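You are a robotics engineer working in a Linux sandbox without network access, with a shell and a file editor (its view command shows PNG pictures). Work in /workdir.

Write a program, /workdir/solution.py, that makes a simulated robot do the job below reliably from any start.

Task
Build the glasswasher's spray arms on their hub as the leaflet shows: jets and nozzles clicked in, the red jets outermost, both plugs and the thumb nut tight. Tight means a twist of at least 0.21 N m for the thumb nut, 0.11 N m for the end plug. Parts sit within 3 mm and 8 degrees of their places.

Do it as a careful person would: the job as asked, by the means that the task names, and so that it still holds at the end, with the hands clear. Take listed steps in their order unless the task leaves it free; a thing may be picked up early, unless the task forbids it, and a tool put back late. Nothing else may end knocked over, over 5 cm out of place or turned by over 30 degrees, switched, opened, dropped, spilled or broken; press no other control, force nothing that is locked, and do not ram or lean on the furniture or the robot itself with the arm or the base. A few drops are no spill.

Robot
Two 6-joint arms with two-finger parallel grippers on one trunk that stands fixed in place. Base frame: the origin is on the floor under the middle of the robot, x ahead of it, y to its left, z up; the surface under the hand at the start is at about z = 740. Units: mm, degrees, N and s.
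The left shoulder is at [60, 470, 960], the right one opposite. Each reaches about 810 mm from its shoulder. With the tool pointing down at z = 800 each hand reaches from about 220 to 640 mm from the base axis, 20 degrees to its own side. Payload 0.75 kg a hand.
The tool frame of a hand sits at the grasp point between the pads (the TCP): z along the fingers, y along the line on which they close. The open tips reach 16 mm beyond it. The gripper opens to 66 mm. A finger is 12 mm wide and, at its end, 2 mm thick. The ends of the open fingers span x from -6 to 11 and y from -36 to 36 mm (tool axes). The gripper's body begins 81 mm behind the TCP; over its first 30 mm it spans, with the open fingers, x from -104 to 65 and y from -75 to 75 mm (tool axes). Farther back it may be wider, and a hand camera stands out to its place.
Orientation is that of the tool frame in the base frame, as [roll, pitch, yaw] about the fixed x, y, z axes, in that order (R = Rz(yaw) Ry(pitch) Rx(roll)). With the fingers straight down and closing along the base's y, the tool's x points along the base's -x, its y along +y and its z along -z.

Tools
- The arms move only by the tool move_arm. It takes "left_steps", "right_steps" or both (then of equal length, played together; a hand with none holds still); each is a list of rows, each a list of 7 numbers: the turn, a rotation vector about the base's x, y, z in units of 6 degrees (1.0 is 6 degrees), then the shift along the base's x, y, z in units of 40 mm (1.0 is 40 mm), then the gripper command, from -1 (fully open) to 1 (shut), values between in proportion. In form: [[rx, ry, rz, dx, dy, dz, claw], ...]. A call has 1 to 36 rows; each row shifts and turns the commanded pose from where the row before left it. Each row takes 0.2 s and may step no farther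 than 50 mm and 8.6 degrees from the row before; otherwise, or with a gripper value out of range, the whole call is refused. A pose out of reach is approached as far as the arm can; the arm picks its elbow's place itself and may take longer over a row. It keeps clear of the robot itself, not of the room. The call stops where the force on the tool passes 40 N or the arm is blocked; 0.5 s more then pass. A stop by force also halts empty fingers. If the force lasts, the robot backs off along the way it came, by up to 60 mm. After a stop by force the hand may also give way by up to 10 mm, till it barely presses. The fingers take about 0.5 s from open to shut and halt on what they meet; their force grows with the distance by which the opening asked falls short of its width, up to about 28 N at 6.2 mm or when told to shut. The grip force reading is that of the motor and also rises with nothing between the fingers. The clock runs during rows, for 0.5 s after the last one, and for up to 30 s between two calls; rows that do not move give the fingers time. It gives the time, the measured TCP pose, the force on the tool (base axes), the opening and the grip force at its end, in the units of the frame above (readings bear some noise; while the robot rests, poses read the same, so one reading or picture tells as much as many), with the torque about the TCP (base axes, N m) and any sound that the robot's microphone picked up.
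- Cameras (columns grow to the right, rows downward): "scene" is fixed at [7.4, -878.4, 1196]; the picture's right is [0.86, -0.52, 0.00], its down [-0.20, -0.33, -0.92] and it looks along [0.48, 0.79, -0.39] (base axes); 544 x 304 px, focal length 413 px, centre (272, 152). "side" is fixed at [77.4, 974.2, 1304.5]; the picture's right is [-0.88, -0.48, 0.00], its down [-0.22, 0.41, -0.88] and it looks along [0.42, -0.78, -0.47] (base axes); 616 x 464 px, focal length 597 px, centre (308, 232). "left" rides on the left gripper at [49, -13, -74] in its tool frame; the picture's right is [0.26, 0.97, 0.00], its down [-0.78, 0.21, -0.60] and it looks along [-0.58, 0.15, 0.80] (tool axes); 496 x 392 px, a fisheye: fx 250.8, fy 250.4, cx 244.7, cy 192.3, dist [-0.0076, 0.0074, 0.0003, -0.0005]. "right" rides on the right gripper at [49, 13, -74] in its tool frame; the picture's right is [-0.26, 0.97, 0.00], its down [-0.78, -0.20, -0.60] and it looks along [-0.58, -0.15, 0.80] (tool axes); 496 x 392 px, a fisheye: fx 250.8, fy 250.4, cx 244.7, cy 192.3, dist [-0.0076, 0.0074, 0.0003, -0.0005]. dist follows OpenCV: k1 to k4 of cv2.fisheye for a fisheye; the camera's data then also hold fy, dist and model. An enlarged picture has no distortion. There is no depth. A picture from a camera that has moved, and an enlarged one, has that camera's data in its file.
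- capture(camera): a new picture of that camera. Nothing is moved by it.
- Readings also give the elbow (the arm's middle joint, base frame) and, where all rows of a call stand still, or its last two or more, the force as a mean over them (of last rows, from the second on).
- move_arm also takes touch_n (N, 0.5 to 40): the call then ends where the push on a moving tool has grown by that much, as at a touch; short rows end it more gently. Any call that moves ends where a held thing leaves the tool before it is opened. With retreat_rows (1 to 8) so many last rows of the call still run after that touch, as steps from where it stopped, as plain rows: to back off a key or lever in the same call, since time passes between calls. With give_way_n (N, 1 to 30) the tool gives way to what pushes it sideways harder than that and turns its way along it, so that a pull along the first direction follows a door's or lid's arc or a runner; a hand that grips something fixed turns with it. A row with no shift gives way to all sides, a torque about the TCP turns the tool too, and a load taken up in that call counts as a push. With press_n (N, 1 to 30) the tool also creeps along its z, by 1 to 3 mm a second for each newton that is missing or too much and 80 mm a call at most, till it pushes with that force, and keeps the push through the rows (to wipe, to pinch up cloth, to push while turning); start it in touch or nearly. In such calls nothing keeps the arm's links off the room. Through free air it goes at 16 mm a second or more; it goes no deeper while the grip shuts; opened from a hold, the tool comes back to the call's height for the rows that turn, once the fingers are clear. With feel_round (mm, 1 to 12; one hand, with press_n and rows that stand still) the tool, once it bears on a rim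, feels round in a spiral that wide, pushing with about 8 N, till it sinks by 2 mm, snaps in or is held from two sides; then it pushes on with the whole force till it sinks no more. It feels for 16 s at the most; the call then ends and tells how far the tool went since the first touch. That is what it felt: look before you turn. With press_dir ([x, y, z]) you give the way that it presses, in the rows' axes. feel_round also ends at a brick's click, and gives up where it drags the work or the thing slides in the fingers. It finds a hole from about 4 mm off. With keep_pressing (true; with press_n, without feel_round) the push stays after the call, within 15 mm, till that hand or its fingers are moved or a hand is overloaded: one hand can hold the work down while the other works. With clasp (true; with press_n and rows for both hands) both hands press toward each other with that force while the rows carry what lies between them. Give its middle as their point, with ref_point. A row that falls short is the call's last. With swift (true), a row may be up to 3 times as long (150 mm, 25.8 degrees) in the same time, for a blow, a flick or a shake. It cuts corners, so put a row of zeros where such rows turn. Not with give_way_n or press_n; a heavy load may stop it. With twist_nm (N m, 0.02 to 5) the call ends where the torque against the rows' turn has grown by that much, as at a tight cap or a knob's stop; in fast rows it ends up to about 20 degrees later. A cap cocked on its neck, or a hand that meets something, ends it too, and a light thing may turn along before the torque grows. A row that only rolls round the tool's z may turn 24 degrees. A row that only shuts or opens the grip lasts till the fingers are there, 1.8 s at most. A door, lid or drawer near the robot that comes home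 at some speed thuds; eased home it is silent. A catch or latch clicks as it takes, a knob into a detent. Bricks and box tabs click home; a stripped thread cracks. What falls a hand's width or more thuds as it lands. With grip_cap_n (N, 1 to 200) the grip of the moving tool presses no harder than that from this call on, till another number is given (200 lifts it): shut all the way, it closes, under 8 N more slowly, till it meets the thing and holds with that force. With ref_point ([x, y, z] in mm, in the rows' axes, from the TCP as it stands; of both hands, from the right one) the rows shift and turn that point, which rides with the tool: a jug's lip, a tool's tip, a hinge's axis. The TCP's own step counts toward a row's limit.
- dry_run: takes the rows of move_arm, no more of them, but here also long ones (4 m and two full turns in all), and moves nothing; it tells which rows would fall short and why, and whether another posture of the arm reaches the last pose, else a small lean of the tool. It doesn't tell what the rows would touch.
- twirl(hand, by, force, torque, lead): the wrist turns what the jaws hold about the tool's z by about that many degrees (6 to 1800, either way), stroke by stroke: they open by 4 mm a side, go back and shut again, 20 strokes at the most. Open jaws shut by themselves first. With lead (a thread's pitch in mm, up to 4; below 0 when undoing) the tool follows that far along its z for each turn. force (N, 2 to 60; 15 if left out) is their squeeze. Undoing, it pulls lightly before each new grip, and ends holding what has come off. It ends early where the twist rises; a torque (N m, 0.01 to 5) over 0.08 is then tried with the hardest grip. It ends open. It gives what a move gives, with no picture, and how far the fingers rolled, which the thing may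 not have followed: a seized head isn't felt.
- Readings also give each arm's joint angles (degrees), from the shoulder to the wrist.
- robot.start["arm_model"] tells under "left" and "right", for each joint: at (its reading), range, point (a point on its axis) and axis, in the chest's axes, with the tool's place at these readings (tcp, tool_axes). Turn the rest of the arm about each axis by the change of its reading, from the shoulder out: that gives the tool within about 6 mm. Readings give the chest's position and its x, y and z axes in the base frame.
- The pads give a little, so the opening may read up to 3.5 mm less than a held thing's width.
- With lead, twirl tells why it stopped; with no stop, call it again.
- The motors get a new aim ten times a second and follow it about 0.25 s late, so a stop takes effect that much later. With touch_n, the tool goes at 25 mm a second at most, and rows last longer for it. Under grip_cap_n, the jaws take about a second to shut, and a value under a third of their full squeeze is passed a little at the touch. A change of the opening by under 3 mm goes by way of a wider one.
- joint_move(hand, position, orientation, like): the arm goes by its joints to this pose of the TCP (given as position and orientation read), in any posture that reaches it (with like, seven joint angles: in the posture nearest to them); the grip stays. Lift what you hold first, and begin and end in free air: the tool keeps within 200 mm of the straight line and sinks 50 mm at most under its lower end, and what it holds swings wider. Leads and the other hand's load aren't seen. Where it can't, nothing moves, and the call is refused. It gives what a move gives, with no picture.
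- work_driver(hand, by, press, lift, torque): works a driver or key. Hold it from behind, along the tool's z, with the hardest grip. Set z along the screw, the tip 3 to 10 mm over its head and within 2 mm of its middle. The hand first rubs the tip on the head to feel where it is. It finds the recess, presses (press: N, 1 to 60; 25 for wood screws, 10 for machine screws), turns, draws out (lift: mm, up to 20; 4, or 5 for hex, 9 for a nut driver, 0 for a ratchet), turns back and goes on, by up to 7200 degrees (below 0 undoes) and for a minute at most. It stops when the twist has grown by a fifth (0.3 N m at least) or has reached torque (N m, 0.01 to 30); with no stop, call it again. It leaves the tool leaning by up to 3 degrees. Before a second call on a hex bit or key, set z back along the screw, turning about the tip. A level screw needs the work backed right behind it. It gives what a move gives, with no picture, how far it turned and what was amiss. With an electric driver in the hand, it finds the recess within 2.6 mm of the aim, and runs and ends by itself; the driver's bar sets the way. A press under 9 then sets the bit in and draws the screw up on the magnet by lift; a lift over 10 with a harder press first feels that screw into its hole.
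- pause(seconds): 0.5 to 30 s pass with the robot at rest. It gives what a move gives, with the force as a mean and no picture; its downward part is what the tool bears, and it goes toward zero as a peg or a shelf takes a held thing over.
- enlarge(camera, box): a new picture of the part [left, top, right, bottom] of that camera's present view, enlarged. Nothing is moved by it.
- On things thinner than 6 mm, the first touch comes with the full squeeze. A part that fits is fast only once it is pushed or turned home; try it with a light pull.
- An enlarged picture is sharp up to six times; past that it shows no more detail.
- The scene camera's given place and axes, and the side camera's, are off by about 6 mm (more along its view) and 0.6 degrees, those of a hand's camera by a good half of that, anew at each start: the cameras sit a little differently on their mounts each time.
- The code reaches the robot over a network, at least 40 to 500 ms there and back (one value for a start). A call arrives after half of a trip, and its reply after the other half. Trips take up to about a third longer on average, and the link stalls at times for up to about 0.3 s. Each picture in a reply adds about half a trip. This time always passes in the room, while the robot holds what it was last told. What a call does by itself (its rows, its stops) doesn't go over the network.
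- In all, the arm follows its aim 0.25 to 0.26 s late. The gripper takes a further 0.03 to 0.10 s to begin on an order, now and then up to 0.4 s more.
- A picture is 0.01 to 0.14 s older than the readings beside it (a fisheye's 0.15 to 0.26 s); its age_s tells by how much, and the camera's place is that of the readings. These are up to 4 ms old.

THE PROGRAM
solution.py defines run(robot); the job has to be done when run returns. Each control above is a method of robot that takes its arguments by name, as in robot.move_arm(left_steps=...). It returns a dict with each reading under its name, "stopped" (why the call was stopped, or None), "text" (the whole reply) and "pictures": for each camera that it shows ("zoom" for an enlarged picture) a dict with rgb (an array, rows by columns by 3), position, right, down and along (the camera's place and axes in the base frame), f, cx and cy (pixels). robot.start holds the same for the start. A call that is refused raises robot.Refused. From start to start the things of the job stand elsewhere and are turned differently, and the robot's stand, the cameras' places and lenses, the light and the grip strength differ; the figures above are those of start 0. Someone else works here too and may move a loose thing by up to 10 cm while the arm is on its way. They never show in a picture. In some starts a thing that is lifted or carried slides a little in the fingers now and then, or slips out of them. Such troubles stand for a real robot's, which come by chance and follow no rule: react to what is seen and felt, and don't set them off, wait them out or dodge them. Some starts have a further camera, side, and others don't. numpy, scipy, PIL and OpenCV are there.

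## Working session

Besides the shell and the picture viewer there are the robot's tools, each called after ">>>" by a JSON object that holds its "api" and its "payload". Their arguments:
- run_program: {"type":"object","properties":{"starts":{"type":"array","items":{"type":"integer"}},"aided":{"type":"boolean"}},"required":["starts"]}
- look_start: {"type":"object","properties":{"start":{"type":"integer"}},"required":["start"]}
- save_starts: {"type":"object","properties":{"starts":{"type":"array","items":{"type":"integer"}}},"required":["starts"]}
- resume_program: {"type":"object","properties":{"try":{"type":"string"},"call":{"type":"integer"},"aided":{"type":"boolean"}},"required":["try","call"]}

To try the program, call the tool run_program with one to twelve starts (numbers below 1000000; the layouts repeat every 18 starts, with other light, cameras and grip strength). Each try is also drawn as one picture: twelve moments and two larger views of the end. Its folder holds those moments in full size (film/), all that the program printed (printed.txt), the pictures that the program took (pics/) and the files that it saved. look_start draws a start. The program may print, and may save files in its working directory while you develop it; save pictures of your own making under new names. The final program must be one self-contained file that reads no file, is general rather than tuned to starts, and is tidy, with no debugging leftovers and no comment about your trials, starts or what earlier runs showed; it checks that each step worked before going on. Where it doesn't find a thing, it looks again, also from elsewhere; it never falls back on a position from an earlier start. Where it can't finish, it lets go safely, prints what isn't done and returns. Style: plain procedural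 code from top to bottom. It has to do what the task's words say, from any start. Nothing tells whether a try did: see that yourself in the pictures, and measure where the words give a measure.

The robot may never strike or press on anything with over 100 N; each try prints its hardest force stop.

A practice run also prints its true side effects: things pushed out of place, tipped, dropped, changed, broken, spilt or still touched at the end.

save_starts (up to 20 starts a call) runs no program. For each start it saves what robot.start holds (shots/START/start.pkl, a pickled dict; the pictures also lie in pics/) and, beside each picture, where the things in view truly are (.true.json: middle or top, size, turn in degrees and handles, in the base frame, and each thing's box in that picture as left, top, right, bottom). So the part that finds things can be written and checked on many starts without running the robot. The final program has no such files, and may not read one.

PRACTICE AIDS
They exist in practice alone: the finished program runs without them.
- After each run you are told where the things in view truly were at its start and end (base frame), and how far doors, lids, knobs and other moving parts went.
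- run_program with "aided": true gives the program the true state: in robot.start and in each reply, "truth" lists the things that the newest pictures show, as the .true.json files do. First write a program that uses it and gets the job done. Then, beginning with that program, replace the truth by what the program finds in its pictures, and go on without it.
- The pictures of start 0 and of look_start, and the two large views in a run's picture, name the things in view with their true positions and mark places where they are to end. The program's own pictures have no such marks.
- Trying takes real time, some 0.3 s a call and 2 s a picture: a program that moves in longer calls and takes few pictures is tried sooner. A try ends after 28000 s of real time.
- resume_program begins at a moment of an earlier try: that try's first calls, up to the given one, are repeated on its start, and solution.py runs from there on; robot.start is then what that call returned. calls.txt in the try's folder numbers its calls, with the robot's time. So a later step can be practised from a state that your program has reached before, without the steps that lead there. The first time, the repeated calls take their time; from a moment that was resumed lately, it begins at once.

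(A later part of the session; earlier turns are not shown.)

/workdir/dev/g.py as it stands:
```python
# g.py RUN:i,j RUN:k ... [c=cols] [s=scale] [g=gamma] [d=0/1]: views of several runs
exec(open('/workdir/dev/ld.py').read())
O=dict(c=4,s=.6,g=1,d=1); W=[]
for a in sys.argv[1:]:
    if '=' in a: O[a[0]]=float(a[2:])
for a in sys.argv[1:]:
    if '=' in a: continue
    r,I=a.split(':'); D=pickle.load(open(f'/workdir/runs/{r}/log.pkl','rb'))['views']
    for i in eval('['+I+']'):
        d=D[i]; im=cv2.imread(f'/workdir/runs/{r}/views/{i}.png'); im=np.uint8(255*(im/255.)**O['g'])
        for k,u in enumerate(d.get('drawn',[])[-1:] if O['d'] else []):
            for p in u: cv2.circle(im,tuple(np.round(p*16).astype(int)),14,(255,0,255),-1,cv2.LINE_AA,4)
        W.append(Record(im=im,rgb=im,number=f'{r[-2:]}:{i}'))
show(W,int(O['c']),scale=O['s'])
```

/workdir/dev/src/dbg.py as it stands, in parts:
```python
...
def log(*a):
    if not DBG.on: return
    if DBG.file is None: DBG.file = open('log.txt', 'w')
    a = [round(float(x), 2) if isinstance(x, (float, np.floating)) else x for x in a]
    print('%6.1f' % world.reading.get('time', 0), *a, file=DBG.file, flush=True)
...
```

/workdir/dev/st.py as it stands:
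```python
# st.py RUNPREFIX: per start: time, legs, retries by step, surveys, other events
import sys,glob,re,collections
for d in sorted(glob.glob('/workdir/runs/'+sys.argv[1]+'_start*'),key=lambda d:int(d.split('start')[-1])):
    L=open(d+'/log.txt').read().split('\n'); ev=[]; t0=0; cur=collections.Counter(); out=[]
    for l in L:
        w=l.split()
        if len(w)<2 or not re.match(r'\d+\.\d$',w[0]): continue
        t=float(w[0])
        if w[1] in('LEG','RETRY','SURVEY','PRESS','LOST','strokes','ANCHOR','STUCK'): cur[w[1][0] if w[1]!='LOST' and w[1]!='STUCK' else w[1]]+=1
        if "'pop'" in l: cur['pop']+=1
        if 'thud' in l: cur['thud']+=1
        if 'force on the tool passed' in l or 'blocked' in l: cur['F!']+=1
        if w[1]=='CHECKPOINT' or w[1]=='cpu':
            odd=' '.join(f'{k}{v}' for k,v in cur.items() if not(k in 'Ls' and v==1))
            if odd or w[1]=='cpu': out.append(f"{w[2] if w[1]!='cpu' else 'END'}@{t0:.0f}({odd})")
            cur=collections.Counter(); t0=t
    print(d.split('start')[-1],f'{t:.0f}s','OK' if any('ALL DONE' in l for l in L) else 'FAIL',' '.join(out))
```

>>> {"api": "run_program", "payload": {"starts": [27,28,29,30,31,32,33,34,35,36,37,40]}}

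```text
start 27: the program ran to its end; ended at 1762 s after 818 calls; force stops 0; side effects: sa wash is still touched; picture: runs/029_start27/film.png
truly, at the start (base frame, mm): spray arm hub middle [579.0, 80.0, 816.0], turned -2.0 degrees; scrap screen middle [554.0, -293.0, 757.0], turned -53.0 degrees; bearing ring middle [645.0, 509.0, 755.0], turned 25.0 degrees; wash arm middle [476.0, 335.0, 759.0], turned -5.0 degrees; spacer sleeve middle [613.0, 224.0, 753.0], turned -47.0 degrees; rinse arm middle [412.0, 208.0, 748.0], turned -82.0 degrees; thrust washer middle [514.0, 482.0, 752.0], turned 123.0 degrees; thumb nut middle [509.0, -101.0, 750.0], turned -180.0 degrees; wash jet middle [318.0, -30.0, 751.0], turned -129.0 degrees; wash jet middle [549.0, -463.0, 751.0], turned -3.0 degrees; wash jet middle [681.0, -245.0, 751.0], turned 69.0 degrees; wash jet middle [486.0, -446.0, 751.0], turned 82.0 degrees; drive jet middle [429.0, -423.0, 751.0], turned 21.0 degrees; drive jet middle [603.0, -95.0, 751.0], turned 30.0 degrees; end plug middle [436.0, 58.0, 756.0], turned 48.0 degrees; end plug middle [329.0, -122.0, 756.0], turned 7.0 degrees
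truly, at the end (base frame, mm): spray arm hub middle [390.0, 144.0, 816.0], turned -5.0 degrees; scrap screen middle [390.0, 143.0, 766.0], turned 32.0 degrees; bearing ring middle [555.0, 359.0, 781.0], turned -1.0 degrees; wash arm middle [306.0, 261.0, 773.0], turned -32.0 degrees; spacer sleeve middle [610.0, 200.0, 753.0], turned -30.0 degrees; rinse arm middle [296.0, 318.0, 767.0], turned -124.0 degrees; thrust washer middle [209.0, 415.0, 754.0], turned -74.0 degrees; thumb nut middle [509.0, -101.0, 750.0], turned -180.0 degrees; wash jet middle [318.0, -30.0, 751.0], turned -129.0 degrees; wash jet middle [549.0, -463.0, 751.0], turned -3.0 degrees; wash jet middle [681.0, -245.0, 751.0], turned 69.0 degrees; wash jet middle [486.0, -446.0, 751.0], turned 82.0 degrees; drive jet middle [429.0, -423.0, 751.0], turned 21.0 degrees; drive jet middle [603.0, -95.0, 751.0], turned 30.0 degrees; end plug middle [367.0, -35.0, 756.0], turned 37.0 degrees; end plug middle [329.0, -122.0, 756.0], turned 7.0 degrees
Traceback (most recent call last):
  File "solution.py", line 2278, in guarded
    try: fn(robot)
         ~~^^^^^^^
  File "solution.py", line 2338, in main
    build()
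    ~~~~~^^
  File "solution.py", line 2245, in build
    raise RuntimeError(f"the {STEPS[step][0]} could not be fitted")
RuntimeError: the bearing ring could not be fitted

start 28: the program ran to its end; ended at 1994 s after 1103 calls; force stops 0; side effects: none; picture: runs/029_start28/film.png
truly, at the start (base frame, mm): spray arm hub middle [572.0, 144.0, 816.0], turned -49.0 degrees; scrap screen middle [555.0, -220.0, 757.0], turned -90.0 degrees; bearing ring middle [503.0, 323.0, 746.0], turned 29.0 degrees; wash arm middle [512.0, 435.0, 759.0], turned -2.0 degrees; spacer sleeve middle [338.0, 277.0, 753.0], turned 98.0 degrees; rinse arm middle [514.0, 510.0, 756.0], turned -92.0 degrees; thrust washer middle [335.0, 204.0, 744.0], turned -64.0 degrees; thumb nut middle [361.0, 72.0, 750.0], turned -135.0 degrees; wash jet middle [303.0, 66.0, 751.0], turned -23.0 degrees; wash jet middle [667.0, -84.0, 751.0], turned 15.0 degrees; wash jet middle [514.0, -99.0, 755.0], turned 48.0 degrees; wash jet middle [434.0, -26.0, 751.0], turned -105.0 degrees; drive jet middle [404.0, -396.0, 751.0], turned 7.0 degrees; drive jet middle [372.0, -305.0, 751.0], turned -39.0 degrees; end plug middle [579.0, -331.0, 756.0], turned -101.0 degrees; end plug middle [332.0, -29.0, 756.0], turned -17.0 degrees
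truly, at the end (base frame, mm): spray arm hub middle [414.0, 257.0, 816.0], turned -55.0 degrees; scrap screen middle [414.0, 257.0, 766.0], turned -74.0 degrees; bearing ring middle [414.0, 257.0, 801.0], turned 14.0 degrees; wash arm middle [414.0, 257.0, 818.0], turned -56.0 degrees; spacer sleeve middle [414.0, 257.0, 842.0], turned 79.0 degrees; rinse arm middle [414.0, 257.0, 863.0], turned -55.0 degrees; thrust washer middle [414.0, 257.0, 875.0], turned -46.0 degrees; thumb nut middle [414.0, 257.0, 889.0], turned 113.0 degrees; wash jet middle [441.0, 218.0, 831.0], turned 26.0 degrees; wash jet middle [369.0, 323.0, 831.0], turned 111.0 degrees; wash jet middle [459.0, 191.0, 831.0], turned 91.0 degrees; wash jet middle [387.0, 297.0, 831.0], turned -70.0 degrees; drive jet middle [477.0, 165.0, 831.0], turned 83.0 degrees; drive jet middle [351.0, 350.0, 831.0], turned -25.0 degrees; end plug middle [323.0, 391.0, 835.0], turned -5.0 degrees; end plug middle [505.0, 123.0, 835.0], turned 21.0 degrees
ALL DONE

start 29: the program ran to its end; ended at 1458 s after 893 calls; force stops 0; side effects: none; picture: runs/029_start29/film.png
truly, at the start (base frame, mm): spray arm hub middle [568.0, 61.0, 816.0], turned -123.0 degrees; scrap screen middle [555.0, -270.0, 757.0], turned -90.0 degrees; bearing ring middle [633.0, 236.0, 746.0], turned 73.0 degrees; wash arm middle [355.0, 97.0, 751.0], turned 88.0 degrees; spacer sleeve middle [461.0, 273.0, 753.0], turned 118.0 degrees; rinse arm middle [486.0, 466.0, 756.0], turned 91.0 degrees; thrust washer middle [566.0, 219.0, 744.0], turned 86.0 degrees; thumb nut middle [597.0, -144.0, 754.0], turned 49.0 degrees; wash jet middle [281.0, -268.0, 751.0], turned -134.0 degrees; wash jet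 middle [483.0, -354.0, 751.0], turned -151.0 degrees; wash jet middle [436.0, -126.0, 756.0], turned -81.0 degrees; wash jet middle [718.0, -162.0, 751.0], turned -65.0 degrees; drive jet middle [411.0, -442.0, 751.0], turned -88.0 degrees; drive jet middle [307.0, -374.0, 751.0], turned -15.0 degrees; end plug middle [311.0, -226.0, 760.0], turned 159.0 degrees; end plug middle [293.0, -30.0, 756.0], turned -116.0 degrees
truly, at the end (base frame, mm): spray arm hub middle [402.0, 108.0, 816.0], turned -117.0 degrees; scrap screen middle [401.0, 108.0, 766.0], turned -4.0 degrees; bearing ring middle [402.0, 108.0, 801.0], turned 56.0 degrees; wash arm middle [402.0, 108.0, 818.0], turned 65.0 degrees; spacer sleeve middle [401.0, 109.0, 842.0], turned 94.0 degrees; rinse arm middle [402.0, 109.0, 863.0], turned 63.0 degrees; thrust washer middle [402.0, 109.0, 875.0], turned 136.0 degrees; thumb nut middle [402.0, 108.0, 889.0], turned 67.0 degrees; wash jet middle [368.0, 36.0, 831.0], turned 140.0 degrees; wash jet middle [422.0, 152.0, 831.0], turned -161.0 degrees; wash jet middle [382.0, 65.0, 831.0], turned -88.0 degrees; wash jet middle [436.0, 181.0, 831.0], turned 29.0 degrees; drive jet middle [355.0, 7.0, 831.0], turned -24.0 degrees; drive jet middle [449.0, 210.0, 831.0], turned -14.0 degrees; end plug middle [470.0, 255.0, 835.0], turned -147.0 degrees; end plug middle [334.0, -39.0, 835.0], turned -112.0 degrees
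ALL DONE

start 30: the program ran to its end; ended at 2259 s after 1044 calls; force stops 2, the hardest at 41 N; side effects: none; picture: runs/029_start30/film.png
truly, at the start (base frame, mm): spray arm hub middle [495.0, 150.0, 816.0], turned -90.0 degrees; scrap screen middle [555.0, -220.0, 757.0], turned -90.0 degrees; bearing ring middle [671.0, 549.0, 754.0], turned -163.0 degrees; wash arm middle [498.0, 399.0, 759.0], turned -6.0 degrees; spacer sleeve middle [456.0, 292.0, 753.0], turned 136.0 degrees; rinse arm middle [505.0, 473.0, 756.0], turned -96.0 degrees; thrust washer middle [502.0, 682.0, 744.0], turned -59.0 degrees; thumb nut middle [660.0, -119.0, 750.0], turned -28.0 degrees; wash jet middle [313.0, -176.0, 755.0], turned -15.0 degrees; wash jet middle [540.0, -14.0, 751.0], turned 132.0 degrees; wash jet middle [287.0, 50.0, 751.0], turned 149.0 degrees; wash jet middle [393.0, 45.0, 751.0], turned 126.0 degrees; drive jet middle [348.0, 74.0, 751.0], turned -34.0 degrees; drive jet middle [333.0, 22.0, 751.0], turned -48.0 degrees; end plug middle [578.0, -344.0, 752.0], turned -8.0 degrees; end plug middle [440.0, -361.0, 756.0], turned -136.0 degrees
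truly, at the end (base frame, mm): spray arm hub middle [379.0, 159.0, 816.0], turned -95.0 degrees; scrap screen middle [380.0, 160.0, 766.0], turned 172.0 degrees; bearing ring middle [379.0, 160.0, 801.0], turned 71.0 degrees; wash arm middle [379.0, 160.0, 818.0], turned -96.0 degrees; spacer sleeve middle [380.0, 160.0, 842.0], turned 121.0 degrees; rinse arm middle [379.0, 160.0, 863.0], turned -92.0 degrees; thrust washer middle [379.0, 160.0, 875.0], turned -112.0 degrees; thumb nut middle [379.0, 159.0, 889.0], turned 37.0 degrees; wash jet middle [372.0, 80.0, 831.0], turned 47.0 degrees; wash jet middle [387.0, 239.0, 831.0], turned 112.0 degrees; wash jet middle [384.0, 207.0, 831.0], turned -151.0 degrees; wash jet middle [375.0, 112.0, 831.0], turned 102.0 degrees; drive jet middle [368.0, 48.0, 831.0], turned -64.0 degrees; drive jet middle [390.0, 271.0, 831.0], turned 14.0 degrees; end plug middle [395.0, 321.0, 835.0], turned -130.0 degrees; end plug middle [363.0, -2.0, 835.0], turned -76.0 degrees
ALL DONE

start 31: the program ran to its end; ended at 1754 s after 1025 calls; force stops 0; side effects: none; picture: runs/029_start31/film.png
truly, at the start (base frame, mm): spray arm hub middle [556.0, 146.0, 816.0], turned -126.0 degrees; scrap screen middle [605.0, -270.0, 757.0], turned -90.0 degrees; bearing ring middle [505.0, 631.0, 746.0], turned -14.0 degrees; wash arm middle [515.0, 358.0, 759.0], turned 0.0 degrees; spacer sleeve middle [483.0, 482.0, 761.0], turned 168.0 degrees; rinse arm middle [515.0, 433.0, 756.0], turned -90.0 degrees; thrust washer middle [580.0, 530.0, 752.0], turned -105.0 degrees; thumb nut middle [632.0, -28.0, 750.0], turned -12.0 degrees; wash jet middle [321.0, -307.0, 751.0], turned -45.0 degrees; wash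 jet middle [658.0, -128.0, 755.0], turned 101.0 degrees; wash jet middle [412.0, 93.0, 751.0], turned 13.0 degrees; wash jet middle [400.0, -80.0, 751.0], turned -24.0 degrees; drive jet middle [458.0, -447.0, 751.0], turned 63.0 degrees; drive jet middle [371.0, 91.0, 751.0], turned -139.0 degrees; end plug middle [326.0, -255.0, 756.0], turned -136.0 degrees; end plug middle [345.0, -409.0, 756.0], turned -91.0 degrees
truly, at the end (base frame, mm): spray arm hub middle [452.0, 171.0, 816.0], turned -127.0 degrees; scrap screen middle [452.0, 171.0, 766.0], turned -7.0 degrees; bearing ring middle [452.0, 171.0, 801.0], turned -75.0 degrees; wash arm middle [452.0, 170.0, 818.0], turned 54.0 degrees; spacer sleeve middle [452.0, 171.0, 842.0], turned 129.0 degrees; rinse arm middle [452.0, 171.0, 863.0], turned -127.0 degrees; thrust washer middle [452.0, 171.0, 875.0], turned 145.0 degrees; thumb nut middle [452.0, 171.0, 889.0], turned 12.0 degrees; wash jet middle [405.0, 106.0, 831.0], turned 63.0 degrees; wash jet middle [499.0, 235.0, 831.0], turned 179.0 degrees; wash jet middle [424.0, 132.0, 831.0], turned 17.0 degrees; wash jet middle [480.0, 209.0, 831.0], turned 17.0 degrees; drive jet middle [518.0, 261.0, 831.0], turned 102.0 degrees; drive jet middle [386.0, 80.0, 831.0], turned -150.0 degrees; end plug middle [357.0, 39.0, 835.0], turned -52.0 degrees; end plug middle [547.0, 302.0, 835.0], turned -26.0 degrees
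ALL DONE

start 32: the program ran to its end; ended at 2402 s after 1356 calls; force stops 0; side effects: none; picture: runs/029_start32/film.png
truly, at the start (base frame, mm): spray arm hub middle [534.0, 27.0, 816.0], turned 4.0 degrees; scrap screen middle [555.0, -420.0, 757.0], turned -90.0 degrees; bearing ring middle [601.0, 450.0, 746.0], turned -108.0 degrees; wash arm middle [515.0, 189.0, 759.0], turned 0.0 degrees; spacer sleeve middle [663.0, 336.0, 761.0], turned 112.0 degrees; rinse arm middle [515.0, 264.0, 756.0], turned -90.0 degrees; thrust washer middle [315.0, 94.0, 744.0], turned -156.0 degrees; thumb nut middle [320.0, -581.0, 750.0], turned -144.0 degrees; wash jet middle [394.0, -13.0, 751.0], turned -83.0 degrees; wash jet middle [633.0, -134.0, 751.0], turned -116.0 degrees; wash jet middle [374.0, -275.0, 756.0], turned 9.0 degrees; wash jet middle [567.0, -177.0, 751.0], turned 50.0 degrees; drive jet middle [648.0, -222.0, 751.0], turned -136.0 degrees; drive jet middle [273.0, -418.0, 751.0], turned 52.0 degrees; end plug middle [366.0, -223.0, 756.0], turned 122.0 degrees; end plug middle [276.0, -362.0, 756.0], turned -47.0 degrees
truly, at the end (base frame, mm): spray arm hub middle [420.0, -201.0, 816.0], turned -47.0 degrees; scrap screen middle [419.0, -201.0, 766.0], turned -114.0 degrees; bearing ring middle [419.0, -201.0, 801.0], turned -159.0 degrees; wash arm middle [419.0, -201.0, 818.0], turned -45.0 degrees; spacer sleeve middle [419.0, -201.0, 842.0], turned 41.0 degrees; rinse arm middle [419.0, -201.0, 863.0], turned 132.0 degrees; thrust washer middle [419.0, -201.0, 875.0], turned 46.0 degrees; thumb nut middle [420.0, -201.0, 889.0], turned -56.0 degrees; wash jet middle [386.0, -167.0, 831.0], turned -87.0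 degrees; wash jet middle [363.0, -144.0, 831.0], turned -45.0 degrees; wash jet middle [475.0, -258.0, 831.0], turned -91.0 degrees; wash jet middle [453.0, -235.0, 831.0], turned 32.0 degrees; drive jet middle [341.0, -121.0, 831.0], turned -130.0 degrees; drive jet middle [498.0, -281.0, 831.0], turned 74.0 degrees; end plug middle [306.0, -85.0, 835.0], turned 108.0 degrees; end plug middle [533.0, -316.0, 835.0], turned 170.0 degrees
ALL DONE

start 33: the program ran to its end; ended at 1491 s after 942 calls; force stops 0; side effects: none; picture: runs/029_start33/film.png
truly, at the start (base frame, mm): spray arm hub middle [448.0, -51.0, 816.0], turned -162.0 degrees; scrap screen middle [547.0, -433.0, 757.0], turned 8.0 degrees; bearing ring middle [488.0, 86.0, 746.0], turned 178.0 degrees; wash arm middle [494.0, 265.0, 759.0], turned 6.0 degrees; spacer sleeve middle [407.0, 92.0, 753.0], turned 102.0 degrees; rinse arm middle [486.0, 339.0, 756.0], turned -84.0 degrees; thrust washer middle [344.0, 413.0, 752.0], turned 87.0 degrees; thumb nut middle [649.0, -74.0, 750.0], turned -16.0 degrees; wash jet middle [445.0, -277.0, 756.0], turned 158.0 degrees; wash jet middle [592.0, -220.0, 751.0], turned -107.0 degrees; wash jet middle [287.0, -372.0, 751.0], turned -1.0 degrees; wash jet middle [596.0, -142.0, 751.0], turned 15.0 degrees; drive jet middle [458.0, -227.0, 751.0], turned 65.0 degrees; drive jet middle [572.0, -549.0, 751.0], turned -121.0 degrees; end plug middle [386.0, -188.0, 756.0], turned 129.0 degrees; end plug middle [662.0, -354.0, 756.0], turned -34.0 degrees
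truly, at the end (base frame, mm): spray arm hub middle [392.0, 89.0, 816.0], turned -158.0 degrees; scrap screen middle [391.0, 89.0, 766.0], turned 113.0 degrees; bearing ring middle [392.0, 89.0, 801.0], turned 168.0 degrees; wash arm middle [392.0, 89.0, 818.0], turned 23.0 degrees; spacer sleeve middle [392.0, 89.0, 842.0], turned 98.0 degrees; rinse arm middle [392.0, 89.0, 863.0], turned -159.0 degrees; thrust washer middle [391.0, 90.0, 875.0], turned 72.0 degrees; thumb nut middle [392.0, 89.0, 889.0], turned 17.0 degrees; wash jet middle [465.0, 121.0, 831.0], turned 143.0 degrees; wash jet middle [347.0, 70.0, 831.0], turned -64.0 degrees; wash jet middle [436.0, 108.0, 831.0], turned 137.0 degrees; wash jet middle [318.0, 57.0, 831.0], turned 44.0 degrees; drive jet middle [494.0, 133.0, 831.0], turned 125.0 degrees; drive jet middle [289.0, 45.0, 831.0], turned -38.0 degrees; end plug middle [243.0, 25.0, 835.0], turned -177.0 degrees; end plug middle [540.0, 153.0, 835.0], turned 15.0 degrees
ALL DONE

start 34: the program ran to its end; ended at 1804 s after 978 calls; force stops 0; side effects: none; picture: runs/029_start34/film.png
truly, at the start (base frame, mm): spray arm hub middle [471.0, -297.0, 816.0], turned -119.0 degrees; scrap screen middle [555.0, -620.0, 757.0], turned -90.0 degrees; bearing ring middle [436.0, -8.0, 754.0], turned 172.0 degrees; wash arm middle [516.0, -104.0, 751.0], turned -173.0 degrees; spacer sleeve middle [389.0, 240.0, 753.0], turned -44.0 degrees; rinse arm middle [465.0, 89.0, 756.0], turned -90.0 degrees; thrust washer middle [609.0, 261.0, 744.0], turned -128.0 degrees; thumb nut middle [593.0, -500.0, 754.0], turned -71.0 degrees; wash jet middle [640.0, -493.0, 751.0], turned 138.0 degrees; wash jet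 middle [348.0, -782.0, 751.0], turned 101.0 degrees; wash jet middle [559.0, -446.0, 751.0], turned 154.0 degrees; wash jet middle [518.0, -726.0, 751.0], turned -13.0 degrees; drive jet middle [427.0, -453.0, 751.0], turned -111.0 degrees; drive jet middle [433.0, -730.0, 751.0], turned -74.0 degrees; end plug middle [284.0, -372.0, 756.0], turned -118.0 degrees; end plug middle [281.0, -430.0, 756.0], turned 164.0 degrees
truly, at the end (base frame, mm): spray arm hub middle [471.0, -297.0, 816.0], turned -119.0 degrees; scrap screen middle [471.0, -298.0, 766.0], turned 56.0 degrees; bearing ring middle [470.0, -297.0, 801.0], turned 151.0 degrees; wash arm middle [471.0, -297.0, 818.0], turned -119.0 degrees; spacer sleeve middle [470.0, -298.0, 842.0], turned -105.0 degrees; rinse arm middle [470.0, -297.0, 863.0], turned -119.0 degrees; thrust washer middle [470.0, -298.0, 875.0], turned 147.0 degrees; thumb nut middle [471.0, -297.0, 889.0], turned -47.0 degrees; wash jet middle [432.0, -367.0, 831.0], turned 153.0 degrees; wash jet middle [494.0, -255.0, 831.0], turned 179.0 degrees; wash jet middle [510.0, -227.0, 831.0], turned -151.0 degrees; wash jet middle [447.0, -339.0, 831.0], turned 30.0 degrees; drive jet middle [525.0, -200.0, 831.0], turned -147.0 degrees; drive jet middle [416.0, -395.0, 831.0], turned -27.0 degrees; end plug middle [392.0, -439.0, 835.0], turned -124.0 degrees; end plug middle [550.0, -156.0, 835.0], turned 151.0 degrees
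ALL DONE

start 35: the program ran to its end; ended at 1677 s after 933 calls; force stops 0; side effects: none; picture: runs/029_start35/film.png
truly, at the start (base frame, mm): spray arm hub middle [562.0, -186.0, 816.0], turned 109.0 degrees; scrap screen middle [555.0, -520.0, 757.0], turned -90.0 degrees; bearing ring middle [484.0, 20.0, 746.0], turned 43.0 degrees; wash arm middle [490.0, 115.0, 759.0], turned 0.0 degrees; spacer sleeve middle [461.0, 354.0, 753.0], turned 129.0 degrees; rinse arm middle [490.0, 190.0, 756.0], turned -90.0 degrees; thrust washer middle [523.0, 365.0, 744.0], turned 32.0 degrees; thumb nut middle [403.0, -656.0, 750.0], turned 59.0 degrees; wash jet middle [422.0, -320.0, 751.0], turned -167.0 degrees; wash jet middle [484.0, -378.0, 755.0], turned 109.0 degrees; wash jet middle [556.0, -632.0, 751.0], turned -39.0 degrees; wash jet middle [592.0, -409.0, 755.0], turned -153.0 degrees; drive jet middle [312.0, -185.0, 751.0], turned -105.0 degrees; drive jet middle [381.0, -327.0, 751.0], turned -116.0 degrees; end plug middle [329.0, -324.0, 756.0], turned -4.0 degrees; end plug middle [475.0, -656.0, 756.0], turned -84.0 degrees
truly, at the end (base frame, mm): spray arm hub middle [504.0, -218.0, 816.0], turned 107.0 degrees; scrap screen middle [503.0, -219.0, 766.0], turned 48.0 degrees; bearing ring middle [503.0, -219.0, 801.0], turned 40.0 degrees; wash arm middle [504.0, -219.0, 818.0], turned 107.0 degrees; spacer sleeve middle [503.0, -219.0, 842.0], turned 50.0 degrees; rinse arm middle [504.0, -219.0, 863.0], turned 107.0 degrees; thrust washer middle [503.0, -219.0, 875.0], turned -45.0 degrees; thumb nut middle [504.0, -218.0, 889.0], turned 115.0 degrees; wash jet middle [490.0, -173.0, 831.0], turned -115.0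 degrees; wash jet middle [480.0, -142.0, 831.0], turned 155.0 degrees; wash jet middle [527.0, -295.0, 831.0], turned 40.0 degrees; wash jet middle [518.0, -265.0, 831.0], turned -118.0 degrees; drive jet middle [536.0, -326.0, 831.0], turned -135.0 degrees; drive jet middle [471.0, -112.0, 831.0], turned -101.0 degrees; end plug middle [456.0, -64.0, 835.0], turned 37.0 degrees; end plug middle [551.0, -374.0, 835.0], turned -31.0 degrees
ALL DONE

start 36: the program ran to its end; ended at 1644 s after 982 calls; force stops 0; side effects: none; picture: runs/029_start36/film.png
truly, at the start (base frame, mm): spray arm hub middle [501.0, 114.0, 816.0], turned 77.0 degrees; scrap screen middle [551.0, -278.0, 757.0], turned -90.0 degrees; bearing ring middle [695.0, 560.0, 746.0], turned -22.0 degrees; wash arm middle [509.0, 306.0, 759.0], turned -1.0 degrees; spacer sleeve middle [344.0, 477.0, 761.0], turned -119.0 degrees; rinse arm middle [511.0, 381.0, 756.0], turned -91.0 degrees; thrust washer middle [339.0, 149.0, 744.0], turned 96.0 degrees; thumb nut middle [268.0, -389.0, 750.0], turned 133.0 degrees; wash jet middle [581.0, -59.0, 751.0], turned 150.0 degrees; wash jet middle [322.0, -77.0, 751.0], turned -138.0 degrees; wash jet middle [276.0, 37.0, 751.0], turned 13.0 degrees; wash jet middle [321.0, 4.0, 751.0], turned 120.0 degrees; drive jet middle [481.0, -471.0, 751.0], turned -5.0 degrees; drive jet middle [599.0, -106.0, 751.0], turned -171.0 degrees; end plug middle [414.0, -117.0, 756.0], turned 151.0 degrees; end plug middle [522.0, -437.0, 756.0], turned 15.0 degrees
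truly, at the end (base frame, mm): spray arm hub middle [408.0, 124.0, 816.0], turned 73.0 degrees; scrap screen middle [408.0, 124.0, 766.0], turned 75.0 degrees; bearing ring middle [408.0, 124.0, 801.0], turned -97.0 degrees; wash arm middle [408.0, 124.0, 818.0], turned -108.0 degrees; spacer sleeve middle [407.0, 124.0, 842.0], turned -168.0 degrees; rinse arm middle [408.0, 124.0, 863.0], turned -105.0 degrees; thrust washer middle [407.0, 124.0, 875.0], turned -147.0 degrees; thumb nut middle [408.0, 124.0, 889.0], turned 86.0 degrees; wash jet middle [432.0, 200.0, 831.0], turned 179.0 degrees; wash jet middle [383.0, 48.0, 831.0], turned -137.0 degrees; wash jet middle [422.0, 170.0, 831.0], turned 3.0 degrees; wash jet middle [393.0, 78.0, 831.0], turned 87.0 degrees; drive jet middle [374.0, 17.0, 831.0], turned 52.0 degrees; drive jet middle [442.0, 231.0, 831.0], turned -110.0 degrees; end plug middle [359.0, -30.0, 835.0], turned 175.0 degrees; end plug middle [457.0, 278.0, 835.0], turned 60.0 degrees
ALL DONE

start 37: the program ran to its end; ended at 2071 s after 1166 calls; force stops 1, the hardest at 43 N; side effects: none; picture: runs/029_start37/film.png
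truly, at the start (base frame, mm): spray arm hub middle [545.0, 0.0, 816.0], turned -90.0 degrees; scrap screen middle [605.0, -370.0, 757.0], turned -90.0 degrees; bearing ring middle [623.0, 162.0, 746.0], turned 68.0 degrees; wash arm middle [540.0, 265.0, 759.0], turned 0.0 degrees; spacer sleeve middle [539.0, 140.0, 753.0], turned -57.0 degrees; rinse arm middle [540.0, 340.0, 756.0], turned -90.0 degrees; thrust washer middle [339.0, 200.0, 744.0], turned 75.0 degrees; thumb nut middle [582.0, -507.0, 750.0], turned 11.0 degrees; wash jet middle [367.0, -259.0, 755.0], turned 58.0 degrees; wash jet middle [432.0, -148.0, 751.0], turned 72.0 degrees; wash jet middle [337.0, -393.0, 751.0], turned 15.0 degrees; wash jet middle [367.0, -309.0, 755.0], turned 89.0 degrees; drive jet middle [575.0, -191.0, 751.0], turned -94.0 degrees; drive jet middle [379.0, -44.0, 751.0], turned 122.0 degrees; end plug middle [525.0, -183.0, 756.0], turned 77.0 degrees; end plug middle [546.0, -271.0, 760.0], turned -11.0 degrees
truly, at the end (base frame, mm): spray arm hub middle [397.0, 58.0, 816.0], turned -95.0 degrees; scrap screen middle [396.0, 58.0, 766.0], turned -77.0 degrees; bearing ring middle [397.0, 58.0, 801.0], turned 41.0 degrees; wash arm middle [397.0, 58.0, 818.0], turned -94.0 degrees; spacer sleeve middle [397.0, 58.0, 842.0], turned -67.0 degrees; rinse arm middle [397.0, 58.0, 863.0], turned -93.0 degrees; thrust washer middle [397.0, 58.0, 875.0], turned 123.0 degrees; thumb nut middle [397.0, 58.0, 889.0], turned 123.0 degrees; wash jet middle [402.0, 138.0, 831.0], turned -142.0 degrees; wash jet middle [394.0, 10.0, 831.0], turned 73.0 degrees; wash jet middle [400.0, 106.0, 831.0], turned 159.0 degrees; wash jet middle [392.0, -22.0, 831.0], turned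 144.0 degrees; drive jet middle [404.0, 170.0, 831.0], turned -26.0 degrees; drive jet middle [389.0, -54.0, 831.0], turned 117.0 degrees; end plug middle [408.0, 220.0, 835.0], turned 109.0 degrees; end plug middle [386.0, -104.0, 835.0], turned 32.0 degrees
ALL DONE

start 40: the program ran to its end; ended at 1799 s after 929 calls; force stops 0; side effects: none; picture: runs/029_start40/film.png
truly, at the start (base frame, mm): spray arm hub middle [501.0, 55.0, 816.0], turned -92.0 degrees; scrap screen middle [555.0, -320.0, 757.0], turned -90.0 degrees; bearing ring middle [667.0, 342.0, 754.0], turned -31.0 degrees; wash arm middle [645.0, 62.0, 751.0], turned -89.0 degrees; spacer sleeve middle [400.0, 354.0, 761.0], turned 5.0 degrees; rinse arm middle [478.0, 509.0, 756.0], turned 81.0 degrees; thrust washer middle [345.0, 129.0, 744.0], turned -180.0 degrees; thumb nut middle [406.0, -116.0, 750.0], turned 36.0 degrees; wash jet middle [599.0, -206.0, 755.0], turned 126.0 degrees; wash jet middle [331.0, 7.0, 751.0], turned 123.0 degrees; wash jet middle [335.0, -77.0, 751.0], turned -13.0 degrees; wash jet middle [398.0, 53.0, 751.0], turned 64.0 degrees; drive jet middle [382.0, 6.0, 751.0], turned 116.0 degrees; drive jet middle [271.0, -335.0, 751.0], turned -29.0 degrees; end plug middle [277.0, -405.0, 756.0], turned -52.0 degrees; end plug middle [352.0, -132.0, 752.0], turned -170.0 degrees
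truly, at the end (base frame, mm): spray arm hub middle [395.0, 96.0, 816.0], turned -85.0 degrees; scrap screen middle [395.0, 96.0, 766.0], turned -92.0 degrees; bearing ring middle [395.0, 96.0, 801.0], turned -64.0 degrees; wash arm middle [395.0, 96.0, 818.0], turned -84.0 degrees; spacer sleeve middle [396.0, 96.0, 842.0], turned -20.0 degrees; rinse arm middle [395.0, 96.0, 863.0], turned 96.0 degrees; thrust washer middle [395.0, 96.0, 875.0], turned 110.0 degrees; thumb nut middle [395.0, 96.0, 889.0], turned 16.0 degrees; wash jet middle [387.0, 175.0, 831.0], turned 179.0 degrees; wash jet middle [400.0, 48.0, 831.0], turned 115.0 degrees; wash jet middle [403.0, 16.0, 831.0], turned -20.0 degrees; wash jet middle [390.0, 144.0, 831.0], turned 69.0 degrees; drive jet middle [407.0, -16.0, 831.0], turned 86.0 degrees; drive jet middle [384.0, 207.0, 831.0], turned 76.0 degrees; end plug middle [412.0, -65.0, 835.0], turned 2.0 degrees; end plug middle [379.0, 257.0, 835.0], turned -56.0 degrees
ALL DONE
```

```bash
cd /workdir; python3 dev/st.py 029; for d in runs/029_start*; do echo -n "$d snaps $(grep -c "'snap'" $d/log.txt) "; grep cpu $d/log.txt; done
```

```text
27 1762s FAIL survey@0(S1) site@57(L7 S1) END@348(L24 LOST5 S10 STUCK1 F!1)
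28 1994s OK survey@0(S1) site@63(L5) 0@211(L5) 4@620(L2) 5@835(L2) 6@903(L2) 8@1003(L2) 9@1070(L2) 10@1138(L2) 14@1307(L2) 15@1383(L3 R2) 16@1517(L4) 17@1630(L2) END@1989()
29 1458s OK survey@0(S1) site@55(L4) 4@447(L3) 6@670(L2) 7@729(L2) 8@766(L2) 10@876(L2) 14@1020(R1) END@1452()
30 2259s OK survey@0(S1) site@69(L6) 0@261(L2 S1) 3@502(L2) 4@708(L2) 6@981(L3 R1 LOST1 P1) 15@1382(L2) 16@1432(L15 P1 F!2) END@2253()
31 1754s OK survey@0(S1) site@56(L5 F!1) 0@207(L5) 4@558(L12 R1) 6@940(L2) 10@1079(L2) 15@1250(L3 R2) 16@1363(L2) END@1749()
32 2402s OK survey@0(S1) site@59(L9 S1) 2@443(L5) 4@730(L4 R5 STUCK4 F!1 S2) 9@1357(L2) 10@1403(L16) 11@1760(L2) 12@1826(L3) 16@2023(L2) END@2396()
33 1491s OK survey@0(S1) site@54(L3) 4@393(L2 R2) 6@672(L2) 8@750(L2) 10@835(L3) 12@917(L2 LOST1 S1) 16@1126(L2) END@1486()
34 1804s OK survey@0(S1) 0@120(L3 S2) 4@627(R3) 6@891(L5 S1) 11@1173(L2) 12@1237(L2) 17@1447(L2) END@1799()
35 1677s OK survey@0(S1) site@66(L2) 2@244(L3) 11@888(L2) 12@960(L2) 16@1143(L2 R5 P1) 17@1316(L2) END@1670()
36 1644s OK survey@0(S1) site@56(L3) 0@141(L5 S2 STUCK5 LOST1) 4@662(L2) 6@888(L2) 10@1023(L2) 15@1201(L2 R2) 17@1320(L2) END@1639()
37 2071s OK survey@0(S1) site@65(L5) 4@530(L2) 6@777(L2) 8@877(L11 P2 F!1 S1) 10@1350(L2) 14@1537(R1) 18@1712(L2 R1) END@2065()
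40 1798s OK survey@0(S1) site@64(L6) 2@334(L2) 3@388(L2) 4@582(L2) 6@839(L2) 10@1002(L2) 14@1167(L2 R1) 15@1243(L2) 16@1331(L2 R1) END@1792()
runs/029_start27 snaps 0 1762.0 cpu 300.46 MB 347 wall 3295.0
runs/029_start28 snaps 10 1994.1 cpu 98.26 MB 269 wall 3357.27
runs/029_start29 snaps 10 1457.7 cpu 105.11 MB 302 wall 2918.1
runs/029_start30 snaps 10 2259.2 cpu 254.06 MB 274 wall 3705.01
runs/029_start31 snaps 10 1754.2 cpu 191.49 MB 303 wall 3169.89
runs/029_start32 snaps 10 2401.5 cpu 280.73 MB 312 wall 3924.79
runs/029_start33 snaps 10 1491.3 cpu 90.59 MB 271 wall 2809.65
runs/029_start34 snaps 10 1804.1 cpu 134.06 MB 252 wall 3373.34
runs/029_start35 snaps 9 1677.0 cpu 164.18 MB 284 wall 3263.29
runs/029_start36 snaps 10 1644.0 cpu 97.16 MB 267 wall 2942.91
runs/029_start37 snaps 10 2071.2 cpu 141.43 MB 290 wall 3714.43
runs/029_start40 snaps 10 1798.5 cpu 173.54 MB 277 wall 3233.65
```

```bash
cd /workdir; grep -v "glide" runs/029_start27/log.txt | sed -n 25,150p | cut -c1-190
```

```text
  57.4 outline table 0.83 [558.  56. 740.]
  57.4 outline mat tray 0.76 [478. 410. 740.]
  57.4 outline steel tray 0.79 [ 466. -276.  742.]
  57.4 outline rack 0.85 [ 402. -276.  741.]
  57.4 outline hub 0.73 [578.  86. 741.]
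  57.4 outline wash arm 0.7 [474. 340. 748.]
  57.4 outline rinse arm 0.4 [412. 212. 741.]
  57.4 outline scrap screen 0.52 [ 558.  -288.   742.7]
  57.4 spots thumb nut [8.1 3.1] [array([510., -98.]), array([558., -48.])]
  57.4 spots spacer sleeve [6.7 0.1] [array([612., 230.]), array([594., 192.])]
  57.4 spots thrust washer [9.2 3. ] [array([510., 486.]), array([ 668., -548.])]
  57.4 spots red jet [8.3 8.1 0.9] [array([ 434., -418.]), array([590., -98.])]
  57.4 spots blue jet [8.7 8.6 8.4 8.2 0.6] [array([320., -28.]), array([ 666., -238.])]
  57.4 spots nozzle [8.2 7.6 7.2 7.  1.9] [array([358., 102.]), array([560., -62.])]
  57.4 outline bearing ring 0.83 [642. 516. 745.]
  57.4 spots end plug [6.9 6.2 2.9] [array([438.,  64.]), array([758.,  64.])]
  57.4 CHECKPOINT survey call 35
  57.4 site (np.float64(9.670333602966389), array([390. , 160. , 738.3])) [1.9]
  57.4 LEG None nozzle [358. 102. 740.] left [  7.5   0.  312.    0. ]  to [310.  20. 740.] cost 0.19
  95.2   inspect nozzle v 22 [358.6  99.3 740.8] d [ 0.6 -2.7  0.8] tilt 1.03 sup 0.0 0.07
  98.0   inspect nozzle v 23 [360.5 102.3 740.7] d [2.5 0.3 0.7] tilt 21.25 sup 0.0 0.08
  98.0 SURVEY
 107.8        capture  {'taken': ''}
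 107.8        capture  {'taken': ''}
 111.0        capture  {'taken': ''}
 111.0        capture  {'taken': ''}
 114.5        capture  {'taken': ''}
 114.5        capture  {'taken': ''}
 120.0        capture  {'taken': ''}
 120.0        capture  {'taken': ''}
 127.4        capture  {'taken': ''}
 127.4        capture  {'taken': ''}
 132.1        capture  {'taken': ''}
 132.1        capture  {'taken': ''}
 137.9        capture  {'taken': ''}
 137.9        capture  {'taken': ''}
 141.4        capture  {'taken': ''}
 141.4        capture  {'taken': ''}
 146.9        capture  {'taken': ''}
 146.9        capture  {'taken': ''}
 154.4        capture  {'taken': ''}
 154.4        capture  {'taken': ''}
 159.2        capture  {'taken': ''}
 159.2        capture  {'taken': ''}
 159.2 outline table 0.83 [558.  56. 740.]
 159.2 outline mat tray 0.76 [478. 410. 740.]
 159.2 outline steel tray 0.78 [ 466. -276.  742.]
 159.2 outline rack 0.85 [ 402. -276.  741.]
 159.2 outline hub 0.73 [578.  86. 741.]
 159.2 outline wash arm 0.69 [474. 340. 748.]
 159.2 outline rinse arm 0.41 [412. 212. 741.]
 159.2 outline scrap screen 0.54 [ 558.  -288.   742.7]
 159.2 spots thumb nut [8.  3.1] [array([510., -98.]), array([558., -50.])]
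 159.2 spots spacer sleeve [6.5 0.1] [array([612., 230.]), array([596., 190.])]
 159.2 spots thrust washer [9.1 3.5] [array([510., 486.]), array([ 666., -548.])]
 159.2 spots red jet [8.2 8.1 0.6] [array([602., -92.]), array([ 250., -164.])]
 159.2 spots blue jet [8.7 8.5 8.2 8.  0.7] [array([320., -28.]), array([ 666., -238.])]
 159.2 spots nozzle [8.1 7.5 7.1 6.6 1.9] [array([428., 148.]), array([560., -40.])]
 159.2 outline bearing ring 0.83 [642. 516. 745.]
 159.2 spots end plug [7.2 6.2 3. ] [array([436.,  64.]), array([758.,  64.])]
 159.2 LEG None nozzle [390.  42. 740.] left [  7.5   0.  300.    0. ]  to [310.  20. 740.] cost 0.21
 183.3   inspect nozzle v 46 [391.6  39.8 738.1] d [ 1.6 -2.2 -1.9] tilt 0.21 sup 0.96 0.86
 187.7   grip 12.7 23.9
 191.2   held v 47 [ 1.   1.1 -1. ] [ 0.2  0.9 -0. ] sup 0.71
 197.9   inspect nozzle v 48 [310.3  20.8 738.3] d [ 0.7 -1.1 -0.9] tilt 0.23 sup 0.97 0.85
 197.9 LEG None nozzle [428. 148. 740.] left [  7.5   0.  324.    0. ]  to [290.  50. 740.] cost 0.54
 203.3   inspect nozzle v 49 [437.9 149.6 744. ] d [9.9 1.6 4. ] tilt 90.08 sup 0.75 0.89
 203.3 LEG None end plug [436.  64. 740.] left [ 15.   0. 312.   0.]  to [370. -30. 740.] cost 0.68
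 214.3   inspect end plug v 50 [437.1  63.  738.7] d [ 1.1 -1.  -1.3] tilt 0.63 sup 0.91 0.77
 220.6   grip 23.5 24.2
 224.2   held v 51 [-0.5  0.9 -0.3] [ 0.1 -0.  -0. ] sup 0.91
 231.0   inspect end plug v 52 [369.6 -30.2 738.8] d [ 0.3 -0.3 -0. ] tilt 0.63 sup 0.89 0.83
 231.0 LEG None rinse arm [411.8 211.9 737.7] left [0.  3.5 0.  0. ]  to [480. 430. 748.] cost 0.9
 241.8   inspect rinse arm v 53 [411.4 212.5 736.4] d [-0.3  0.6 -1.3] tilt 0.27 sup 0.7 
 247.1   grip 35.4 23.6
 251.6   held v 54 [-0.2  1.1 -0.6] [ 0.3 -0.1 -0.2] sup 0.79
 258.1   inspect rinse arm v 55 [479.8 429.6 744.3] d [ 0.1  0.5 -2.5] tilt 0.28 sup 0.9 
 258.1 LEG None nozzle [437.9 149.6 744. ] left [ 90.   0. 216.   0.]  to [282.5  57.5 747. ] cost 2.43
 271.6   inspect nozzle v 56 [436.8 148.1 744.3] d [-1.1 -1.6  0.2] tilt 90.38 sup 0.76 0.86
 276.0   grip 12.7 24.3
 282.1   held v 57 [-0.2  1.2 -1.1] [-0.  -0.1  0.3] sup 0.57
 288.9   inspect nozzle v 58 [282.9  58.6 745.2] d [ 0.3  0.5 -0.1] tilt 90.58 sup 0.8 0.89
 288.9 LEG None hub [579.8  86.1 738.2] left [ 45.   0. 276.   0.] slide to [390.  160.  738.3] cost 2.57
 292.9   inspect hub v 59 [580.4  84.9 738.4] d [ 0.7 -1.3  0.3] tilt 0.22 sup 0.58 
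 297.8   grip 35.4 24.1
 314.7   inspect hub v 60 [393.4 151.6 739. ] d [ 0.9 -6.8  0.6] tilt 0.36 sup 0.63 
 314.7 site (np.float64(3.884766331384695), array([393.4, 151.6, 739. ])) [1.4]
 314.7 CHECKPOINT site call 152
 314.7 LEG 0 scrap screen [ 557.9 -287.8  740.7] right [ 37.5   3.5 336.    0. ]  to [393.4 151.6 751. ] cost 2.76
 325.4   inspect scrap screen v 61 [ 559.5 -288.   740.9] d [ 1.6 -0.2  0.2] tilt 0.28 sup 0.66 
 330.7   grip 46.5 24.3
 336.8   held v 62 [ 0.1 -0.4 -0.2] [-0.1  0.1 -0. ] sup 0.59
 336.8   carrier v 63 [391.9 152.1 739.5] d [-1.4  0.5  0.4] [ 0.  -0.1 -0.1] sup 0.45 383
 342.9     at 33 0  [-0.3  0.3 33.8]  [2.  1.6 0.9]
 344.4     at 0 0  [-0.4  0.1  1. ]  [-2.4 -5.7  0.9]
 348.5   carrier v 65 [392.6 153.3 739.3] d [ 0.6  1.2 -0.2] [0.1 0.1 0.1] sup 0.59 391
 348.5   seated? 0 v 67 [ 0.   1.1 -0.8] tilt 0.25 sup 0.67
 348.5 CHECKPOINT 0 call 174
 348.5 LEG 1 bearing ring [641.1 515.2 746.8] left [22.5  3.5  0.   0. ]  to [392.9 153.1 793.3] cost 0.87
 358.9   inspect bearing ring v 68 [642.  516.3 745. ] d [ 0.8  1.2 -1.8] tilt 0.7 sup 0.71 0.8
 365.1   grip 38.9 24.3
 366.6 route tight [-3.5 12.2 27.9 35.6 40.  40.  40.  40.  40.  40.  40.  40.  40.  40.  40.  40.  40.  40.  40.  40.  40.  40.  40.  40.  40.  38.8 39.2 29.9 17.5  5. ]
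 368.3        move_arm stopped in row 6 (left hand): the held thing left the tool; the commanded pose is now the measured one {'stopped in row 6 (left hand)': 'the held thing left the tool; 
 369.2 LOST bearing ring [616.2 468.7 832.6]
 373.5 SURVEY
 381.2        capture  {'taken': ''}
 381.2        capture  {'taken': ''}
 384.4        capture  {'taken': ''}
 384.4        capture  {'taken': ''}
 387.9        capture  {'taken': ''}
 387.9        capture  {'taken': ''}
 393.4        capture  {'taken': ''}
 393.4        capture  {'taken': ''}
 400.9        capture  {'taken': ''}
 400.9        capture  {'taken': ''}
 405.5        capture  {'taken': ''}
 405.5        capture  {'taken': ''}
 411.4        capture  {'taken': ''}
 411.4        capture  {'taken': ''}
 414.9        capture  {'taken': ''}
 414.9        capture  {'taken': ''}
 420.6        capture  {'taken': ''}
 420.6        capture  {'taken': ''}
 428.0        capture  {'taken': ''}
 428.0        capture  {'taken': ''}
 432.7        capture  {'taken': ''}
```

```bash
cd /workdir; cat dev/l.sh; cat > dev/l2.sh <<'E'
#!/bin/bash
# l2.sh RUN t0 t1 [width] : log without survey chatter and glides
awk -v a=$2 -v b=$3 '$1+0>=a && $1+0<=b' /workdir/runs/$1/log.txt | grep -v "glide\|capture\|outline\|spots\|enlarge" | cut -c1-${4:-170}
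E
chmod +x dev/l2.sh; dev/l2.sh 029_start27 360 900
```

```text
#!/bin/bash
# l.sh RUN t0 t1 [width]: filtered log
grep -v "glide\|capture\|outline\|spots\|route tight" /workdir/runs/$1/log.txt | awk -v a=$2 -v b=$3 '$1+0>=a && $1+0<=b && $1 ~ /^[0-9]+\.[0-9]$/' | sed 's/  */ /g' | cut -c1-${4:-150}
 365.1   grip 38.9 24.3
 366.6 route tight [-3.5 12.2 27.9 35.6 40.  40.  40.  40.  40.  40.  40.  40.  40.  40.  40.  40.  40.  40.  40.  40.  40.  40.  40.  40.  40.  38.8 39.2 29.9 17.5  5. ]
 368.3        move_arm stopped in row 6 (left hand): the held thing left the tool; the commanded pose is now the measured one {'stopped in row 6 (left hand)': 'the held t
 369.2 LOST bearing ring [616.2 468.7 832.6]
 373.5 SURVEY
 432.7 LEG 1 bearing ring [622.8 490.8 746.9] left [15.   3.5  0.   0. ]  to [393.  152.2 792. ] cost 0.9
 453.7   inspect bearing ring v 91 [623.7 492.2 745.2] d [ 0.9  1.3 -1.8] tilt 0.65 sup 0.74 0.8
 458.1   grip 38.6 24.0
 459.7 route tight [-0.4 15.5 31.4 39.2 40.  40.  40.  40.  40.  40.  40.  40.  40.  40.  40.  40.  40.  40.  40.  40.  40.  40.  40.  38.9 39.  30.4 17.8  5. ]
 461.3        move_arm stopped in row 5 (left hand): the held thing left the tool; the commanded pose is now the measured one {'stopped in row 5 (left hand)': 'the held t
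 462.2 LOST bearing ring [604.8 465.  833.1]
 466.5 SURVEY
 525.5 LEG 1 bearing ring [612.1 484.2 747. ] left [15.   3.5  0.   0. ]  to [393.  152.2 792.3] cost 0.89
 543.7   inspect bearing ring v 114 [612.9 485.8 744.9] d [ 0.9  1.6 -2.1] tilt 0.62 sup 0.73 0.8
 547.8   grip 38.6 23.7
 549.3 route tight [-0.7 14.8 30.3 37.7 40.  40.  40.  40.  40.  40.  40.  40.  40.  40.  40.  40.  40.  40.  40.  40.  40.  40.  40.  38.4 38.9 30.5 17.8  5. ]
 551.0        move_arm stopped in row 6 (left hand): the held thing left the tool; the commanded pose is now the measured one {'stopped in row 6 (left hand)': 'the held t
 551.9 LOST bearing ring [593.1 454.4 834. ]
 556.1 SURVEY
 615.5 LEG 1 bearing ring [601.1 471.8 746.9] left [15.   3.5  0.   0. ]  to [393.  152.2 792.2] cost 0.88
 635.1   inspect bearing ring v 137 [602.  473.  745.2] d [ 0.9  1.2 -1.8] tilt 0.75 sup 0.74 0.8
 639.4   grip 38.6 24.6
 640.8 route tight [ 0.2 15.4 30.5 38.3 40.  40.  40.  40.  40.  40.  40.  40.  40.  40.  40.  40.  40.  40.  40.  40.  40.  40.  37.7 38.4 30.4 17.8  5. ]
 643.4        move_arm stopped in row 10 (left hand): the held thing left the tool; the commanded pose is now the measured one {'stopped in row 10 (left hand)': 'the held
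 644.2 LOST bearing ring [522.  297.1 890.7]
 648.5 SURVEY
 708.2 LEG 1 bearing ring [573.5 360.4 740.6] left [ 15.    3.5 348.    0. ]  to [392.8 152.  792.4] cost 0.84
 727.3   inspect bearing ring v 160 [578.  357.3 742.2] d [ 4.5 -3.1  1.6] tilt 3.31 sup 0.0 0.8
 730.2   inspect bearing ring v 161 [587.6 364.4 754.3] d [14.1  4.1 13.8] tilt 34.07 sup 0.36 0.8
 730.2 LEG 1 bearing ring [587.6 364.4 754.3] left [ 22.5   0.  252.    0. ]  to [392.8 152.  792.4] cost 1.06
 736.1   inspect bearing ring v 162 [580.9 358.3 745.2] d [-6.7 -6.2 -9.2] tilt 53.27 sup 0.0 0.8
 738.9   inspect bearing ring v 163 [575.1 347.3 760. ] d [-12.5 -17.2   5.6] tilt 48.49 sup 0.0 0.8
 738.9 SURVEY
 801.3 LEG 1 bearing ring [573.8 361.8 740.5] left [ 15.    3.5 348.    0. ]  to [392.9 151.9 792.1] cost 0.84
 820.7   inspect bearing ring v 186 [577.7 358.3 741.9] d [ 3.9 -3.5  1.4] tilt 1.59 sup 0.0 0.8
 823.5   inspect bearing ring v 187 [571.3 364.7 759.9] d [-2.5  2.9 19.4] tilt 65.79 sup 0.0 0.8
 823.5 SURVEY
 884.1 LEG 1 bearing ring [ 332.2 -121.5  739.8] left [ 30.   0. 300.   0.]  to [392.8 151.9 792.3] cost 1.21
```

```bash
cd /workdir; python3 dev/g.py 029_start27:68,91,92,93,94,95,96,97 c=4 s=.62
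```

```text
(no output)
```

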